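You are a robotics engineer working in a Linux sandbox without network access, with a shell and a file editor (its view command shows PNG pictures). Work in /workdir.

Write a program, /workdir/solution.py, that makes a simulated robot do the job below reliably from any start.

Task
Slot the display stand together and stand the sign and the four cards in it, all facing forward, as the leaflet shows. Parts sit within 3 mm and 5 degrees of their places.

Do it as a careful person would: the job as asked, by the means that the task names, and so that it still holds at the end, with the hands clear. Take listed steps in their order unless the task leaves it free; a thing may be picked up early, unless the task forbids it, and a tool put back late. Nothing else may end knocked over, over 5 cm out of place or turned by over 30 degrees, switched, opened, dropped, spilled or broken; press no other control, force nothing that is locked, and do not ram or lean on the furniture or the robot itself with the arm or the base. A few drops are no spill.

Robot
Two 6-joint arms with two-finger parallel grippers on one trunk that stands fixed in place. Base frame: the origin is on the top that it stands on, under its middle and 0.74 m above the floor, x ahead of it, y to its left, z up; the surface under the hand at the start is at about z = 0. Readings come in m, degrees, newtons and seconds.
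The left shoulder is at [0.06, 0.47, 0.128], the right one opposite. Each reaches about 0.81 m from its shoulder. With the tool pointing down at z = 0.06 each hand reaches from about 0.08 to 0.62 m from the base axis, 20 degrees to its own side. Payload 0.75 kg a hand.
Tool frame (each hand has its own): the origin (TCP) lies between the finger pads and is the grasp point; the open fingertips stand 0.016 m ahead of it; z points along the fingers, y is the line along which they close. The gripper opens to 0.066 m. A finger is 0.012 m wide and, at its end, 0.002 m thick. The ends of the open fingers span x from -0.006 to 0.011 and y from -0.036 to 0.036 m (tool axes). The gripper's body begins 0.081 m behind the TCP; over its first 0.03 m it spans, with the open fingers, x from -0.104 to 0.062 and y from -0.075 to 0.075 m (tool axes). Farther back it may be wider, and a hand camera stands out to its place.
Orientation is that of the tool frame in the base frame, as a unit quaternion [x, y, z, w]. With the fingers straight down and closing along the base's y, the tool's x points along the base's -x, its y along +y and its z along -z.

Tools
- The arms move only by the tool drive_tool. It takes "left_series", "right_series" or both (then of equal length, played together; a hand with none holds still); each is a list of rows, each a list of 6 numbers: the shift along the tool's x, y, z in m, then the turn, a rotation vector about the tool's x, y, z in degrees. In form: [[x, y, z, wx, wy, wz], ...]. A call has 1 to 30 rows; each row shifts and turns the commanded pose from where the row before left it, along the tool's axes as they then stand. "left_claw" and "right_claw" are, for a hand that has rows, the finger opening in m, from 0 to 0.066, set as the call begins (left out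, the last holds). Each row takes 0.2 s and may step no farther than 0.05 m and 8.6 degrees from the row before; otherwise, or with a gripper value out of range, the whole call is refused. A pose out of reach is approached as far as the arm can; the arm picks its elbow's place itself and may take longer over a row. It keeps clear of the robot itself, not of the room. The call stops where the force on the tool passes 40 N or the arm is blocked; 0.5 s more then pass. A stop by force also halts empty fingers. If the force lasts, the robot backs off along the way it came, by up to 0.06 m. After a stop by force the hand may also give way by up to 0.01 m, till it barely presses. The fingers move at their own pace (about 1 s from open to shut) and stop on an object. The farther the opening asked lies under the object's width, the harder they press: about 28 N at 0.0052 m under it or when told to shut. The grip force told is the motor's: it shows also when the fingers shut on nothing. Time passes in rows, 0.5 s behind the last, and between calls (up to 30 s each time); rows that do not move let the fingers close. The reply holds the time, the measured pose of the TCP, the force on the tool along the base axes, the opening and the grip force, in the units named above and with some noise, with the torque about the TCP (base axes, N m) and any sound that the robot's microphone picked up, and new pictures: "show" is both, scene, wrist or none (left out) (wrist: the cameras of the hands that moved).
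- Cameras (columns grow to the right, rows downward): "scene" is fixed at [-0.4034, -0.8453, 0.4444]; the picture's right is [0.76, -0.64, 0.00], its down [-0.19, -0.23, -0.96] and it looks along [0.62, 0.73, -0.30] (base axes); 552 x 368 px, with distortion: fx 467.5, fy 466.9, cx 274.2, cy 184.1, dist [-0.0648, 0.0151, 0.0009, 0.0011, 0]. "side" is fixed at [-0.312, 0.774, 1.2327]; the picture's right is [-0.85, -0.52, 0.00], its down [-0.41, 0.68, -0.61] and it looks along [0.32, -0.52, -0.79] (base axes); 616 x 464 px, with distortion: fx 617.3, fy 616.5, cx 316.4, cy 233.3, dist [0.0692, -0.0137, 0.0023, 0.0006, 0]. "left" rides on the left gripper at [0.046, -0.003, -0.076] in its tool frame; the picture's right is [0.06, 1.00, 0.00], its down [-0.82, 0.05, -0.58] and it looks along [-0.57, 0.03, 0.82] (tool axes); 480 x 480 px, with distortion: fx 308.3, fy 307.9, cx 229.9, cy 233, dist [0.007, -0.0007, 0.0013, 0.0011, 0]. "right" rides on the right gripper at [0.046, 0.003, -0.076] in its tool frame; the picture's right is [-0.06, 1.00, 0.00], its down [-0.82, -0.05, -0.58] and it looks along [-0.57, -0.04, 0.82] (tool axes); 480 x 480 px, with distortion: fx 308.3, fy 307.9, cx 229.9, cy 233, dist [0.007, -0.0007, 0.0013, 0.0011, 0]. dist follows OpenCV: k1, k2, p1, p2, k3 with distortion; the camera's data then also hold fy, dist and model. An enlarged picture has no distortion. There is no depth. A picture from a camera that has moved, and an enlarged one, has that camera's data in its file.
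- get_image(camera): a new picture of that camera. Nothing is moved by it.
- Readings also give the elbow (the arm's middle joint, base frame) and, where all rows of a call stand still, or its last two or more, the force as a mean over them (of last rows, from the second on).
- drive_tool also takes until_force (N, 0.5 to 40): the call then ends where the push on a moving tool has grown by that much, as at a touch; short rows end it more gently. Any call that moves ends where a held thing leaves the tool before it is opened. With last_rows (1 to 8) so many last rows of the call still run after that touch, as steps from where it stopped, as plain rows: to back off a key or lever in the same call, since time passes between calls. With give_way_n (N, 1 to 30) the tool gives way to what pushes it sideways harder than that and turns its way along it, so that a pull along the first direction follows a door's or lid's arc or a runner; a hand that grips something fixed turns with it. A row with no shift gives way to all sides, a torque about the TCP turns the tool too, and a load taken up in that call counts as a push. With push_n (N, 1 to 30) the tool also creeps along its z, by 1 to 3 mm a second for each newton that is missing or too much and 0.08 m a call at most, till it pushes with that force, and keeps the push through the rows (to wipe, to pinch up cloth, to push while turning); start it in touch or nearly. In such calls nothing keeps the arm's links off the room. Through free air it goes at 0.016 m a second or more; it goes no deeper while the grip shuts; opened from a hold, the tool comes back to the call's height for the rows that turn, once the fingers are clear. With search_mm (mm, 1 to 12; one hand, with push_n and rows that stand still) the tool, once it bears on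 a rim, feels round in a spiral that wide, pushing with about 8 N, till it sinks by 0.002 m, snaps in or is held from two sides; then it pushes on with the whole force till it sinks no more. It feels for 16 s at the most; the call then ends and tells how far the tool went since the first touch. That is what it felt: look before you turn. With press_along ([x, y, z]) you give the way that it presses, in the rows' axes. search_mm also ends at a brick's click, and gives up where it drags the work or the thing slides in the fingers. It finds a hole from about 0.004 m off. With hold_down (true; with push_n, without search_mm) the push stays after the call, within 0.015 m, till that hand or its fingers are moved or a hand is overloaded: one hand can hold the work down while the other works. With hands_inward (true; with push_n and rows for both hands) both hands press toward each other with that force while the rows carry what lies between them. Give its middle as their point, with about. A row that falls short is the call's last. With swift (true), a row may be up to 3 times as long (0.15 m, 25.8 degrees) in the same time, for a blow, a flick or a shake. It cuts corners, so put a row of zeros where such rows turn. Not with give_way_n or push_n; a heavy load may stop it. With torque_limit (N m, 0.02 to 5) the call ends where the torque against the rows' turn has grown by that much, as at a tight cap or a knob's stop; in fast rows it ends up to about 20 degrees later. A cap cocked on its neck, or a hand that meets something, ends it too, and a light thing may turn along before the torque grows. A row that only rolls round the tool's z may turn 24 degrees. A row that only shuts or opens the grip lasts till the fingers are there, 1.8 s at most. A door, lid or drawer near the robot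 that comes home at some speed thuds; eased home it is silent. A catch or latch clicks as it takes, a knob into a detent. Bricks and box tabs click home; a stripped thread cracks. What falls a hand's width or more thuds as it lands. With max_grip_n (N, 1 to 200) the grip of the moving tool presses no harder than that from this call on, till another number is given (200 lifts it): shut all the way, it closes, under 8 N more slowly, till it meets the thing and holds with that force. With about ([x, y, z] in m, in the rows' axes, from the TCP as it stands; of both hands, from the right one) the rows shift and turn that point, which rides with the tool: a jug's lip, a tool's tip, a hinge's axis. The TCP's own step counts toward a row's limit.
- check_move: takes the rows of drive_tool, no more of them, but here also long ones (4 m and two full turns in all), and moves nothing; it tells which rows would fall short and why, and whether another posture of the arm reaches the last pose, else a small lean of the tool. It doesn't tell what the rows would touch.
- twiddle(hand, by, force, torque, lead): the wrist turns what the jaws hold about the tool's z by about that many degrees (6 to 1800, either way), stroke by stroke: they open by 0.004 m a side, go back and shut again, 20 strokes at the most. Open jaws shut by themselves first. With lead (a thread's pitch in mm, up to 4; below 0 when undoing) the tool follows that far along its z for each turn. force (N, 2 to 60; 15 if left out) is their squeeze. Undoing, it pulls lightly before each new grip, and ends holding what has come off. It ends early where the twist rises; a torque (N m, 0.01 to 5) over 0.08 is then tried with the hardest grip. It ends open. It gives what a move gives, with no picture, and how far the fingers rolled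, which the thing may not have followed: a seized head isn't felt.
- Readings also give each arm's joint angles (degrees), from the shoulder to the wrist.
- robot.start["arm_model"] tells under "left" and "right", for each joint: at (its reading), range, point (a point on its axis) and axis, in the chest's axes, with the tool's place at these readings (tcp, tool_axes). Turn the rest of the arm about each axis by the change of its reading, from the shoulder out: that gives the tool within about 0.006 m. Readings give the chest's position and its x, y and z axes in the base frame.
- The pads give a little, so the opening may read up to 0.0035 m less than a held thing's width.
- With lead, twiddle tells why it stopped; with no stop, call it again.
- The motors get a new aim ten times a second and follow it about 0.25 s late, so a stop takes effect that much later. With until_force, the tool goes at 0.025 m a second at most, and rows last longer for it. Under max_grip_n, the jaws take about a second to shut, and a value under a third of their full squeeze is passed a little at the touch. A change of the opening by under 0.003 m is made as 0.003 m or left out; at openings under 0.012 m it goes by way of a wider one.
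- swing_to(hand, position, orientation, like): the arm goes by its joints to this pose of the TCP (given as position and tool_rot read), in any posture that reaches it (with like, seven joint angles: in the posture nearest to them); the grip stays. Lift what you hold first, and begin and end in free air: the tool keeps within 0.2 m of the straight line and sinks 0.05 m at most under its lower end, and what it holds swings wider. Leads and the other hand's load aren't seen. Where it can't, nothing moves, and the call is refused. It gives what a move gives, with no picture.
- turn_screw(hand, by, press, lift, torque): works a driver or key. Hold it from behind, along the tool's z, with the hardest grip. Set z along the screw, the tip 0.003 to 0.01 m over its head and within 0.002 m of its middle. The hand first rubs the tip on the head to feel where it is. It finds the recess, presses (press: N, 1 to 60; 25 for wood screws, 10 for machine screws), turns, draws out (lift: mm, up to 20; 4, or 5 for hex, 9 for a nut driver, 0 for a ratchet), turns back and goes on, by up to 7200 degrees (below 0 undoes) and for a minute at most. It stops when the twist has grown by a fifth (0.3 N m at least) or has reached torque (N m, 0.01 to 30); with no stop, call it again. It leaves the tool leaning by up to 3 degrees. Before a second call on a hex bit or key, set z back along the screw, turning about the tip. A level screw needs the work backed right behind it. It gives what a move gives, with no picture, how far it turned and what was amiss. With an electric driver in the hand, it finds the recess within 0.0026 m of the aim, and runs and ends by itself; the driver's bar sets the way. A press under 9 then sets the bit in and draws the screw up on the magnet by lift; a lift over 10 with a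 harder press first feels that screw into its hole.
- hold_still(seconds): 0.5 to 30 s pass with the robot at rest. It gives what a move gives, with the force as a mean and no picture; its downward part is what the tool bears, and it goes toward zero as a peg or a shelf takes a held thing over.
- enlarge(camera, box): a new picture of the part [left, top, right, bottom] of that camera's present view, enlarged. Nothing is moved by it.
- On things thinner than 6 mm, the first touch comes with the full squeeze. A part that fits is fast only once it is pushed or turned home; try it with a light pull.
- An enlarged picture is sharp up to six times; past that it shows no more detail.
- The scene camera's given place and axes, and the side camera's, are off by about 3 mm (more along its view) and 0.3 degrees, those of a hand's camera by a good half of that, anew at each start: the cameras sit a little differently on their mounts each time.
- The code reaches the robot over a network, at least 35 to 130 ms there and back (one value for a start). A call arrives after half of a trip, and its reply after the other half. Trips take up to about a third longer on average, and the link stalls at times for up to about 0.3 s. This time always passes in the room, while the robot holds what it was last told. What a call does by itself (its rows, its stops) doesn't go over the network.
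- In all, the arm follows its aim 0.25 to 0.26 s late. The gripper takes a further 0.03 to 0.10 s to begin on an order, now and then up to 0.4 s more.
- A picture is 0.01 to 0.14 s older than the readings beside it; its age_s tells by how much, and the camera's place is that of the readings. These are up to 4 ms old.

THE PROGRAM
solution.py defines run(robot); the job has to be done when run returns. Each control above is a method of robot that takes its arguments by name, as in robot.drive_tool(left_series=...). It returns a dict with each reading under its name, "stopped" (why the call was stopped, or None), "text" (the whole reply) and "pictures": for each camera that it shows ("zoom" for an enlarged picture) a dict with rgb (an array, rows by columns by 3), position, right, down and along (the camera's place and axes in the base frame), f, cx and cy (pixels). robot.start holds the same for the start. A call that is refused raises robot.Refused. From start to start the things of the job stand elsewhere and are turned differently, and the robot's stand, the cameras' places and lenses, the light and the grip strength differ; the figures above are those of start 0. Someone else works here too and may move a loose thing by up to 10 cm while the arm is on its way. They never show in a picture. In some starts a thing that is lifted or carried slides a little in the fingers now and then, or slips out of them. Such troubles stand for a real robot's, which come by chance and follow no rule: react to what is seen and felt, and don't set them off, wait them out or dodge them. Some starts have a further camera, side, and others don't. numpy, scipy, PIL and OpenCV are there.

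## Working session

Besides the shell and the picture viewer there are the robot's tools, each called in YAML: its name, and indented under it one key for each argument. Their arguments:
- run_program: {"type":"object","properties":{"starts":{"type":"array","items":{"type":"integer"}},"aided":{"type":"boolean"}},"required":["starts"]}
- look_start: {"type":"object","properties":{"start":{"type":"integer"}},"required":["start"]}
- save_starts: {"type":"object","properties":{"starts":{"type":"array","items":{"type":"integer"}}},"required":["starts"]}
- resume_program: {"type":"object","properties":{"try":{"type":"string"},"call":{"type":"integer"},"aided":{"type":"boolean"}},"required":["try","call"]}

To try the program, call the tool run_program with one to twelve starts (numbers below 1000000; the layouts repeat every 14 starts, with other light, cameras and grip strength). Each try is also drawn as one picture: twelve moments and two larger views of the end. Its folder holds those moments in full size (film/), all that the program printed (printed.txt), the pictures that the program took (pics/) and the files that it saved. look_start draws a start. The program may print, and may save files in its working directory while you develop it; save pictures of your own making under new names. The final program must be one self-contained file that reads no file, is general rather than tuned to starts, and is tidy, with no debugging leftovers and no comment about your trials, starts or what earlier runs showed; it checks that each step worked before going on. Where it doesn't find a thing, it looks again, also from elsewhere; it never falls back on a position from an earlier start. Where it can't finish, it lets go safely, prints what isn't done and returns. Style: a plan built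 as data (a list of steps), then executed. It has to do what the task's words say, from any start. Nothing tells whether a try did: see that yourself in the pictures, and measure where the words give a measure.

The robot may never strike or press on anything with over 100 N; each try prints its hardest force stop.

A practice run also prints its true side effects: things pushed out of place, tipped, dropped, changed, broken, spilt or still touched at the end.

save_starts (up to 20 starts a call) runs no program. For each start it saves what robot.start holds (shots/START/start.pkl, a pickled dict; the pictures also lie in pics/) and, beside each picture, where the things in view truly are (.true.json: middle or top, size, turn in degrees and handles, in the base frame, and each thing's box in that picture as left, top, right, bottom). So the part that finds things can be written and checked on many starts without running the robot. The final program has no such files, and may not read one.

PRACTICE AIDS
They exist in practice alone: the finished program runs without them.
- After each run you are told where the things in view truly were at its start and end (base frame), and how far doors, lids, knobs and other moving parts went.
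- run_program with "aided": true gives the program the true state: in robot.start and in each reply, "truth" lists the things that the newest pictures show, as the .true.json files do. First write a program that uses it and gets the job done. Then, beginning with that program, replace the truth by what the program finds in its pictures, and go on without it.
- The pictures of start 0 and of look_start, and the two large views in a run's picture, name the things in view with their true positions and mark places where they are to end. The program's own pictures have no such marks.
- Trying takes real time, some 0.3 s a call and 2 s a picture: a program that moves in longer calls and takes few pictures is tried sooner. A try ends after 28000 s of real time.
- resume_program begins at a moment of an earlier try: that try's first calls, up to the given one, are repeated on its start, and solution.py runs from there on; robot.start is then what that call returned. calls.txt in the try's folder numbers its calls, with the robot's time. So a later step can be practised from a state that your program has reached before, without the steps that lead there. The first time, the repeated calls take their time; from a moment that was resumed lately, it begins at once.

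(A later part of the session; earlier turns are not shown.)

```bash
cd /workdir; cat src/g_job.py
```

```text
# ---------------------------------------------------------------- the job

ATTEMPTS, ROUNDS = 9, 20                    # at one step, and at straightening
QUARTER, TOPPLE = 90 * DEG, 58 * DEG        # turns of a ledge: onto its next face, and till it falls there
PINCH, LOOSE, FORK = 0.004, 0.0065, 0.018   # finger openings around a plate
FULL_LEAN, PROPPED = 4.8 * DEG, 2 * DEG     # leans of a plate: against its slot's wall, and on a finger


class Job:
    """Carries out the steps of the plan."""

    def __init__(self, robot):
        self.world = World(robot)
        self.belief, self.arms = self.world.belief, self.world.arms
        self.chosen = {"plinth": self.world.plinth}
        self.done, self.unseen, self.home = [], [], None

    def cast(self, step):
        """The step's part and the arm that handles it."""
        return self.chosen[step.name], self.arms[step.kind.side]

    def holds(self, step):
        part, arm = self.cast(step)
        return part.rides_on(arm.hand)

    def grips(self, step):
        """Whether the fingers stand as far apart as the part is wide between them, less what the pads give."""
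        part, arm = self.cast(step)
        across = np.abs(arm.hand.pose[:3, 1] @ part.pose[:3, :3]).argmax()
        width = np.ptp(part.shape.points[:, across])
        return max(width - 0.0021, 0.0002) < arm.opening < width + 0.001

    def seat(self, step, height=0.0):
        return self.chosen[step.host].pose @ rigid(step.seat) @ flat(0, 0, height)

    def offset(self, step):
        """The part's shift and turn from its seat."""
        return twist(inverse(self.seat(step)) @ self.chosen[step.name].pose)

    def in_place(self, step):
        offset = self.offset(step)
        return offset[2] < 0.002 and np.linalg.norm(offset[:2]) < 0.003 and abs(offset[3]) < 2 * DEG

    def lean(self, step):
        return self.offset(step)[4]

    def upright(self, step):
        return not step.kind.lean or abs(self.lean(step)) < step.kind.lean

    def roll(self, step):
        """The turn about its length, in whole quarters, that a ledge lies in."""
        up = self.chosen[step.name].pose[2]
        return round(np.arctan2(-up[0], up[2]) / QUARTER) * QUARTER if step.kind is LEDGE else 0

    # ------------------------------------------------------------ looking at the stand

    def watch(self, side):
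        """Puts a hand where its camera sees the front of the stand from the side."""
        x, y = self.world.plinth.pose[:2, 3]
        view = (pointing_down(max(x - 0.19, -0.03), y + 0.19, 0.2, -44, -20) if side == "left"
                else pointing_down(max(x - 0.11, 0.04), y - 0.21, 0.2, 60, -12))
        arm = self.arms[side]
        if np.linalg.norm((arm.hand.pose - view)[:3, 3]) > 0.025:
            self.world.view_from(arm, view)
        return arm

    def sight(self, step):
        """Measures, with both hands' cameras, how the step's part lies to its seat."""
        world, (part, arm) = self.world, self.cast(step)
        watcher = self.watch(OTHER[arm.side])
        outline = part.shape.points[::10]
        shots = [watcher.shoot(np.r_[apply(part.pose, outline), apply(self.seat(step), outline)]), arm.shoot()]
        self.belief.blur(world.plinth, spread(0.4, 0.4, 0, 0, 0, 0.2))
        if self.holds(step):
            self.belief.blur(part, spread(0.3, 0.02, 0.3, step.kind.wobble / 3, 0.3, step.kind.wobble / 3), arm.hand)
            slight, large = [(part, SLID, arm.hand)], (part, SKEWED, arm.hand)
        else:
            self.belief.blur(part, spread(0.3, 0.3, 0.3, 0.3, 0.3, 0.3))
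            slight, large = [], (part, TIPPED)
        stand = [self.chosen[name] for name in ("plinth", *(done.name for done in self.done if not done.kind.lean))]
        wanted = [part, max(stand, key=lambda member: world.in_view(shots, member))]
        if not world.look(shots, wanted, *slight) and not world.look(shots, wanted, large, (world.plinth, NUDGED)):
            raise Trouble(f"the {step.name} or the stand is not where it should be")

    # ------------------------------------------------------------ taking

    def take(self, step):
        """Looks at the part from close by, grips it where the fingers have room, and lifts it a little."""
        world, kind, (part, arm) = self.world, step.kind, self.cast(step)
        grasps = [rolled(-self.roll(step)) @ grasp for grasp in kind.grasps]
        above, expected = kind.top + 0.036 - kind.grasps[0][2, 3], part.pose
        world.view_from(arm, raised(part.pose @ grasps[0], above), kind.top + 0.06)
        self.belief.blur(part, spread(0.5, 0.5, 0.1, 0.1, 0.1, 0.3))
        seen = world.look([arm.shoot()], [part], (part, NUDGED))
        if not seen or kind is LEDGE and np.linalg.norm((part.pose - expected)[:3, 3]) > 0.008:
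            raise Trouble(f"the {step.name} is not where it was")
        self.home = part.parent, part.local
        arm.move(raised(part.pose @ grasps[0], above - 0.006), opening=kind.gap)
        grasp = min(grasps, key=lambda grasp: world.headroom(arm, part.pose @ grasp, -0.001))
        arm.move(raised(part.pose @ grasp, kind.top + 0.024 - kind.grasps[0][2, 3]), 0.0025)
        arm.move(part.pose @ grasp, 0.0015, pace=0.01)
        arm.grip(0)
        if not self.grips(step):
            raise Trouble(f"the {step.name} was not gripped")
        part.attach(arm.hand)
        held, closing = twist(grasp @ part.local), np.abs(grasp[:3, 1])
        world.put(part, arm.hand, inverse(grasp) @ rigid(held[:3] * (1 - closing), held[3:] * closing),
                  spread(2, 0.2, 2, kind.wobble, 1.5, kind.wobble), arm.hand)
        arm.move(raised(arm.hand.pose, 0.025), pace=0.008)

    def turn_over(self, step):
        """Lets a ledge that is not upright topple onto its next face, on the block that the cheeks stood in."""
        world, (part, arm), roll = self.world, self.cast(step), self.roll(step)
        way = -1 if roll == QUARTER else 1
        spot = world.groups["board"].pose @ flat(-0.03 * way, 0)
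        pose = spot @ rolled(roll + way * TOPPLE) @ inverse(part.local)
        world.travel(arm, raised(pose, 0.02))
        arm.move(raised(pose, 0.001), pace=0.005)
        arm.grip(arm.opening + 0.009)
        world.put(part, None, spot @ rolled(roll + way * QUARTER), NUDGED)
        arm.move(arm.hand.pose @ flat(0, 0, -0.05), pace=0.008)

    # ------------------------------------------------------------ fitting

    def lead(self, step, height, shift=0.0):
        """The part's pose on its way in, shifted so far toward one finger.

        A card leads with its inner corner, which cannot tip the ledge.
        """
        outward = np.sign(step.seat[1]) if step.kind.lean else 0
        aside = shift * step.kind.grasps[0][:3, 1] - (0, 0.0006 * outward, 0)
        return self.seat(step, height) @ rigid(aside, (2 * DEG * outward, 0, 0))

    def over(self, step, height, shift=0.0, ahead=0.0, aside=0.0):
        """The hand's pose that holds the part on its way in, or so far in front of and beside that."""
        return self.lead(step, height, shift) @ flat(-ahead, aside) @ inverse(self.chosen[step.name].local)

    def carry(self, step):
        """Takes the part over its seat, a little off so that the hand's camera sees both."""
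        kind, arm = step.kind, self.arms[step.kind.side]
        self.watch(OTHER[arm.side])
        aside = 0.006 if arm.side == "left" else -0.006
        self.world.travel(arm, self.over(step, kind.clear + 0.023, ahead=0.012, aside=aside))
        self.sight(step)

    def enter(self, step, shift):
        """Leads the part's foot into its fit and tells whether it went in."""
        kind, (part, arm) = step.kind, self.cast(step)
        foot = Frame(part, flat(0, 0, kind.foot))
        mouth = kind.foot + kind.entry
        arm.move(self.over(step, kind.clear + 0.011, ahead=0.001), 0.002)
        arm.move(self.over(step, kind.entry + 0.006), pace=0.004)
        self.sight(step)
        for press in (0.003, 0.004, 0.005, 0.006, 0.007, 0.008):
            arm.line_up(foot, self.lead(step, mouth, shift), kind.play)
            arm.lower(foot, self.lead(step, mouth - press, shift))
            if self.offset(step)[2] < kind.entry - 0.003:
                arm.follow(arm.path([self.over(step, -0.002, shift)], 0.003), learn=False)
                break
        self.sight(step)
        return self.offset(step)[2] < 0.55 * kind.entry

    def settle(self, step):
        """The part is no longer held: it lies about on its seat."""
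        sigma = spread(0.5, 0.8, 1.5, 0.7, 2.5 if step.kind.lean else 1, 0.4)
        self.world.put(self.chosen[step.name], self.chosen[step.host], rigid(step.seat), sigma)

    def withdraw(self, step):
        """Opens the fingers a little and lifts them off the part."""
        kind, arm = step.kind, self.arms[step.kind.side]
        if kind.lean and arm.opening < PINCH:
            arm.grip(LOOSE)
        if arm.opening < kind.release - 0.003:
            arm.grip(kind.release)
        arm.move(raised(arm.hand.pose, kind.top + 0.04 - kind.grasps[0][2, 3]), pace=0.012)

    def fit(self, step):
        """Puts the held part in, lets go and checks that it sits there."""
        self.carry(step)
        if not any(self.enter(step, shift) for shift in (0, 0, 0.0013, -0.0013)):
            raise Trouble(f"the {step.name} does not go in")
        self.settle(step)
        self.withdraw(step)
        self.sight(step)
        if not self.in_place(step):
            raise Trouble(f"the {step.name} does not sit in its place")

    # ------------------------------------------------------------ one step, with its mishaps

    def lose(self, step):
        """The part has left the fingers. A ledge may lie anywhere below; others are looked for in the slots."""
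        part = self.chosen[step.name]
        if step.kind is LEDGE:
            self.world.put(part, None, part.pose, TUMBLED)
        elif np.linalg.norm(self.offset(step)[:2]) < 0.03:
            self.settle(step)
        else:
            self.world.put(part, *self.home, spread(1.5, 1.5, 1.5, 1, 2, 1))

    def recover(self, step):
        """Backs off and looks anew: for the stand if the part is in the hand, else for the part.

        A ledge in the hand is also set down again, to be taken afresh.
        """
        part, arm = self.cast(step)
        if self.holds(step):
            arm.move(raised(arm.hand.pose, 0.03), pace=0.008)
            self.world.find(self.world.plinth)
        if step.kind is LEDGE:
            self.put_back(step)
            for height in (0.24, 0.18):
                x, y, _ = apply(part.pose, (0, 0, step.kind.top / 2))
                heading = np.arctan2(-part.pose[0, 1], part.pose[1, 1])
                self.world.find(part, (arm.side, flat(x, y, 0, heading) @ pointing_down(0, 0.06, height, -90)))
        elif not self.holds(step):
            self.withdraw(step)
            self.world.find(part)

    def put_back(self, step):
        """Lets go of the part; if the hand still holds it, then where it was taken."""
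        part, arm = self.cast(step)
        if self.holds(step):
            with suppress(Trouble):
                pose = Frame(*self.home).pose @ inverse(part.local)
                self.world.travel(arm, raised(pose, 0.025))
                arm.move(raised(pose, 0.016), 0.001)
                arm.move(pose, pace=0.004)
            part.attach(None)
        self.withdraw(step)

    def do(self, step):
        """Takes and fits the step's part, and begins again from a new look if that goes wrong."""
        self.chosen[step.name] = next(part for part in self.world.parts
                                      if step.name.endswith(part.name) and part not in self.chosen.values())
        for attempt in range(ATTEMPTS):
            try:
                if attempt:
                    self.recover(step)
                if not self.holds(step):
                    self.take(step)
                if self.roll(step):
                    self.turn_over(step)
                    continue
                self.fit(step)
                self.done.append(step)
                return
            except Trouble as trouble:
                print(f"{step.name}, attempt {attempt + 1}: {trouble}")
                if isinstance(trouble, Slipped) or self.holds(step) and not self.grips(step):
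                    self.lose(step)
        self.put_back(step)
        raise Trouble(f"the {step.name} could not be fitted")

    # ------------------------------------------------------------ finishing

    def inspect(self):
        """Looks at the plates in the stand from both sides, and from elsewhere for one that does not show."""
        points = np.concatenate([apply(part.pose, part.shape.points[::10]) for part in self.chosen.values()])
        shots = [self.watch(side).shoot(points) for side in self.arms]
        self.belief.blur(self.world.plinth, spread(1, 1, 0, 0, 0, 0.5))
        self.unseen = []
        for step in self.done:
            if step.kind.lean:
                part = self.chosen[step.name]
                self.world.put(part, part.parent, rigid(step.seat, (0, self.lean(step), 0)), LEANING)
                if not self.world.look(shots, [part], (part, 2 * LEANING)):
                    self.unseen.append(step)
        for step in self.unseen.copy():
            with suppress(Trouble):
                self.world.find(self.chosen[step.name])
                self.unseen.remove(step)

    def straighten(self, step):
        """Tips a leaning plate upright with one finger.

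        At full lean its foot lies against the slot's other wall, and that wall then keeps it from falling on.
        """
        kind, arm = step.kind, self.arms[step.kind.side]
        way, lever, free = np.sign(self.lean(step)), kind.top - 0.008, FORK / 2 - 0.001

        def fork(lean, aside=0.0, height=0.004):
            grasp = kind.grasps[0]
            return self.seat(step) @ flat(way * (lean * lever + aside), 0, kind.top + height - grasp[2, 3]) @ grasp

        arm.grip(FORK)
        self.world.travel(arm, fork(abs(self.lean(step)), height=0.036), 0.2)
        self.sight(step)
        arm.move(fork(way * self.lean(step), height=0.024), 0.0015)
        arm.move(fork(way * self.lean(step)), pace=0.006)
        if way * self.lean(step) < FULL_LEAN - DEG:
            arm.move(fork(FULL_LEAN, 0.002), pace=0.003, opening=LOOSE)
        arm.move(fork(PROPPED, -free), pace=0.002, opening=FORK)
        for _ in range(5):
            self.settle(step)
            self.sight(step)
            short = way * self.lean(step)
            if short < 0.4 * DEG or arm.opening < LOOSE:
                break
            arm.grip(max(arm.opening - min(2 * short * lever, 0.004), PINCH))
        arm.grip(FORK)
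        arm.move(raised(arm.hand.pose, 0.035), pace=0.008)

    def finish(self):
        """Straightens leaning plates till a look finds all of them upright.

        The front ones come first, unless the sign leans forward into the hand's way.
        """
        for _ in range(ROUNDS):
            self.inspect()
            leaning = [step for step in self.done if step not in self.unseen and not self.upright(step)]
            if not leaning:
                return
            step = leaning[0] if leaning[0].kind is SIGN and self.lean(leaning[0]) < 0 else leaning[-1]
            try:
                self.straighten(step)
            except Trouble as trouble:
                print(f"{step.name}, straightening: {trouble}")
                self.withdraw(step)
        self.inspect()

    def undone(self):
        return [step.name for step in PLAN
                if step not in self.done or step in self.unseen or not (self.in_place(step) and self.upright(step))]


def run(robot):
    job = Job(robot)
    try:
        job.world.survey()
        for step in PLAN:
            job.do(step)
        job.finish()
    except Trouble as trouble:
        print(f"Stopped: {trouble}")
    undone = job.undone()
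    if undone:
        print("Not done: " + ", ".join(undone))
    else:
        print("The stand is together, with the sign and the four cards in it.")
```

```bash
cd /workdir; diff -r src old/src7 && echo same; cat tools/brief.sh; cat tools/ends.py; cat scratch/truth026.py | head -40; ls runs | tail -3; ls runs/$(ls runs | tail -1) | head -20
```

```text
same
#!/bin/bash
for d in /workdir/runs/$1_start*; do echo "## $(basename $d)"; grep -h "===== \|STOPPED\|SOUND\|FAIL\|WIDE\|enter False\|leans\|NOTE" $d/log.txt | python3 -c "
import sys,re
out=[]
for l in sys.stdin:
    n,t=re.match(r'\[(\d+)\]\s*(.*)',l).groups()
    if 'leans' in t: out.append('L'+str(list(eval(t[6:]).values())).replace(' ',''))
    elif 'enter False' in t: out.append('F')
    elif t.startswith('===== straighten'): out.append('S:'+t.split()[2])
    elif t.startswith('====='): out.append(t[6:].replace(' card','').replace(' cheek','C').replace(' ledge','L'))
    elif 'WIDE' in t and 'FAIL' not in t:
        if int(n)>14: out.append(t.split()[0]+':wide'+(t[t.index('mv')+3:].replace(' ','') if 'mv' in t else ''))
    elif 'FAIL' in t: out.append(t.split()[0]+':FAIL')
    else: out.append('['+n+']'+t[:90].split(';')[0])
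print(' '.join(out))
"; tail -8 $d/log.txt | grep -h "Error\|Trouble" | cut -c1-200; done
import sys,glob,pickle,numpy as np
sys.path.insert(0,'/workdir/tools')
np.set_printoptions(precision=1,suppress=True,linewidth=200,floatmode='fixed',sign=' ')
NOM={'front ledge':(-44,0),'middle ledge':(0,0),'top ledge':(44,0),'sign':(44,0),'purple card':(0,41),'yellow card':(0,-41),'green card':(-44,41),'pink card':(-44,-41)}
H={'sign':.061,'ledge':.011,'card':.0525}
for d in sorted(glob.glob(f'/workdir/runs/{sys.argv[1]}_start*')):
    b=pickle.load(open(sorted(glob.glob(d+'/snap*.pkl'))[-1],'rb'))
    fr=b['frames']
    def pose(i): return fr[i][2] if fr[i][1] is None else pose(fr[i][1])@fr[i][2]
    P=np.linalg.inv(pose(b['chosen']['plinth']))
    out=[]
    for n,(x,y) in NOM.items():
        if n not in b['chosen']: continue
        m=(P@pose(b['chosen'][n])@[0,0,H[n.split()[-1]],1])[:2]*1000-(x,y)
        out.append(n[:3]+str(m).replace('  ',' '))
    print(d.split('_')[-1].ljust(8),' '.join(out))
import numpy as np
np.set_printoptions(precision=1,suppress=True,linewidth=200,floatmode='fixed',sign=' ')
T={14:[(184,-13,-104),(141,-3),(184,-14),(227,-24),(226,-24),(194,25),(174,-54),(151,37),(131,-43)],
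43:[(156,-6,-93),(112,-4),(156,-6),(200,-8),(199,-9),(158,35),(155,-46),(114,37),(110,-45)],
44:[(140,15,-96),(96,19),(140,15),(184,10),(183,11),(143,56),(135,-26),(100,60),(92,-22)],
45:[(179,3,-87),(134,1),(178,3),(222,5),(222,4),(177,44),(181,-38),(132,42),(136,-40)],
46:[(163,-14,-82),(119,-21),(163,-14),(206,-8),(207,-8),(157,27),(166,-55),(114,19),(125,-61)],
47:[(174,-10,-87),(130,-12),(174,-10),(218,-8),(216,-7),(173,31),(176,-51),(128,30),(132,-53)],
48:[(181,-8,-95),(138,-4),(182,-8),(226,-12),(224,-12),(185,33),(178,-48),(141,37),(134,-45)],
49:[(165,-10,-89),(121,-11),(165,-10),(209,-10),(207,-10),(165,31),(167,-51),(122,31),(123,-52)],
5:[(174,-10,-87),(130,-13),(174,-11),(218,-8),(217,-9),(172,30),(177,-51),(127,28),(132,-53)],
50:[(151,-11,-90),(107,-11),(151,-11),(195,-11),(194,-12),(151,31),(151,-52),(107,30),(107,-52)],
51:[(186,-4,-90),(143,-4),(187,-4),(231,-4),(230,-4),(186,37),(187,-45),(142,37),(143,-45)],
52:[(166,-3,-86),(123,-5),(167,-2),(210,0),(209,0),(163,39),(170,-43),(120,36),(127,-45)]}
N=[(-44,0),(0,0),(44,0),(44,0),(0,41),(0,-41),(-44,41),(-44,-41)]
for k,(p,*r) in T.items():
    a=np.radians(p[2]+90);R=np.array([[np.cos(a),-np.sin(a)],[np.sin(a),np.cos(a)]])
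    e=(np.array(r)-p[:2])@R-N
    print(f'true {k}'.ljust(8),' '.join(n+str(x).replace('  ',' ') for n,x in zip('fro mid top sig pur yel gre pin'.split(),e)),'max %.1f'%np.linalg.norm(e,axis=1).max())
031_start97
031_start98
031_start99
calls.txt
film
film.png
log.txt
look001.jpg
look001.pkl
look002.jpg
look002.pkl
look003.jpg
look003.pkl
look004.jpg
look004.pkl
look005.jpg
look005.pkl
look006.jpg
look006.pkl
look007.jpg
look007.pkl
look008.jpg
look008.pkl
```

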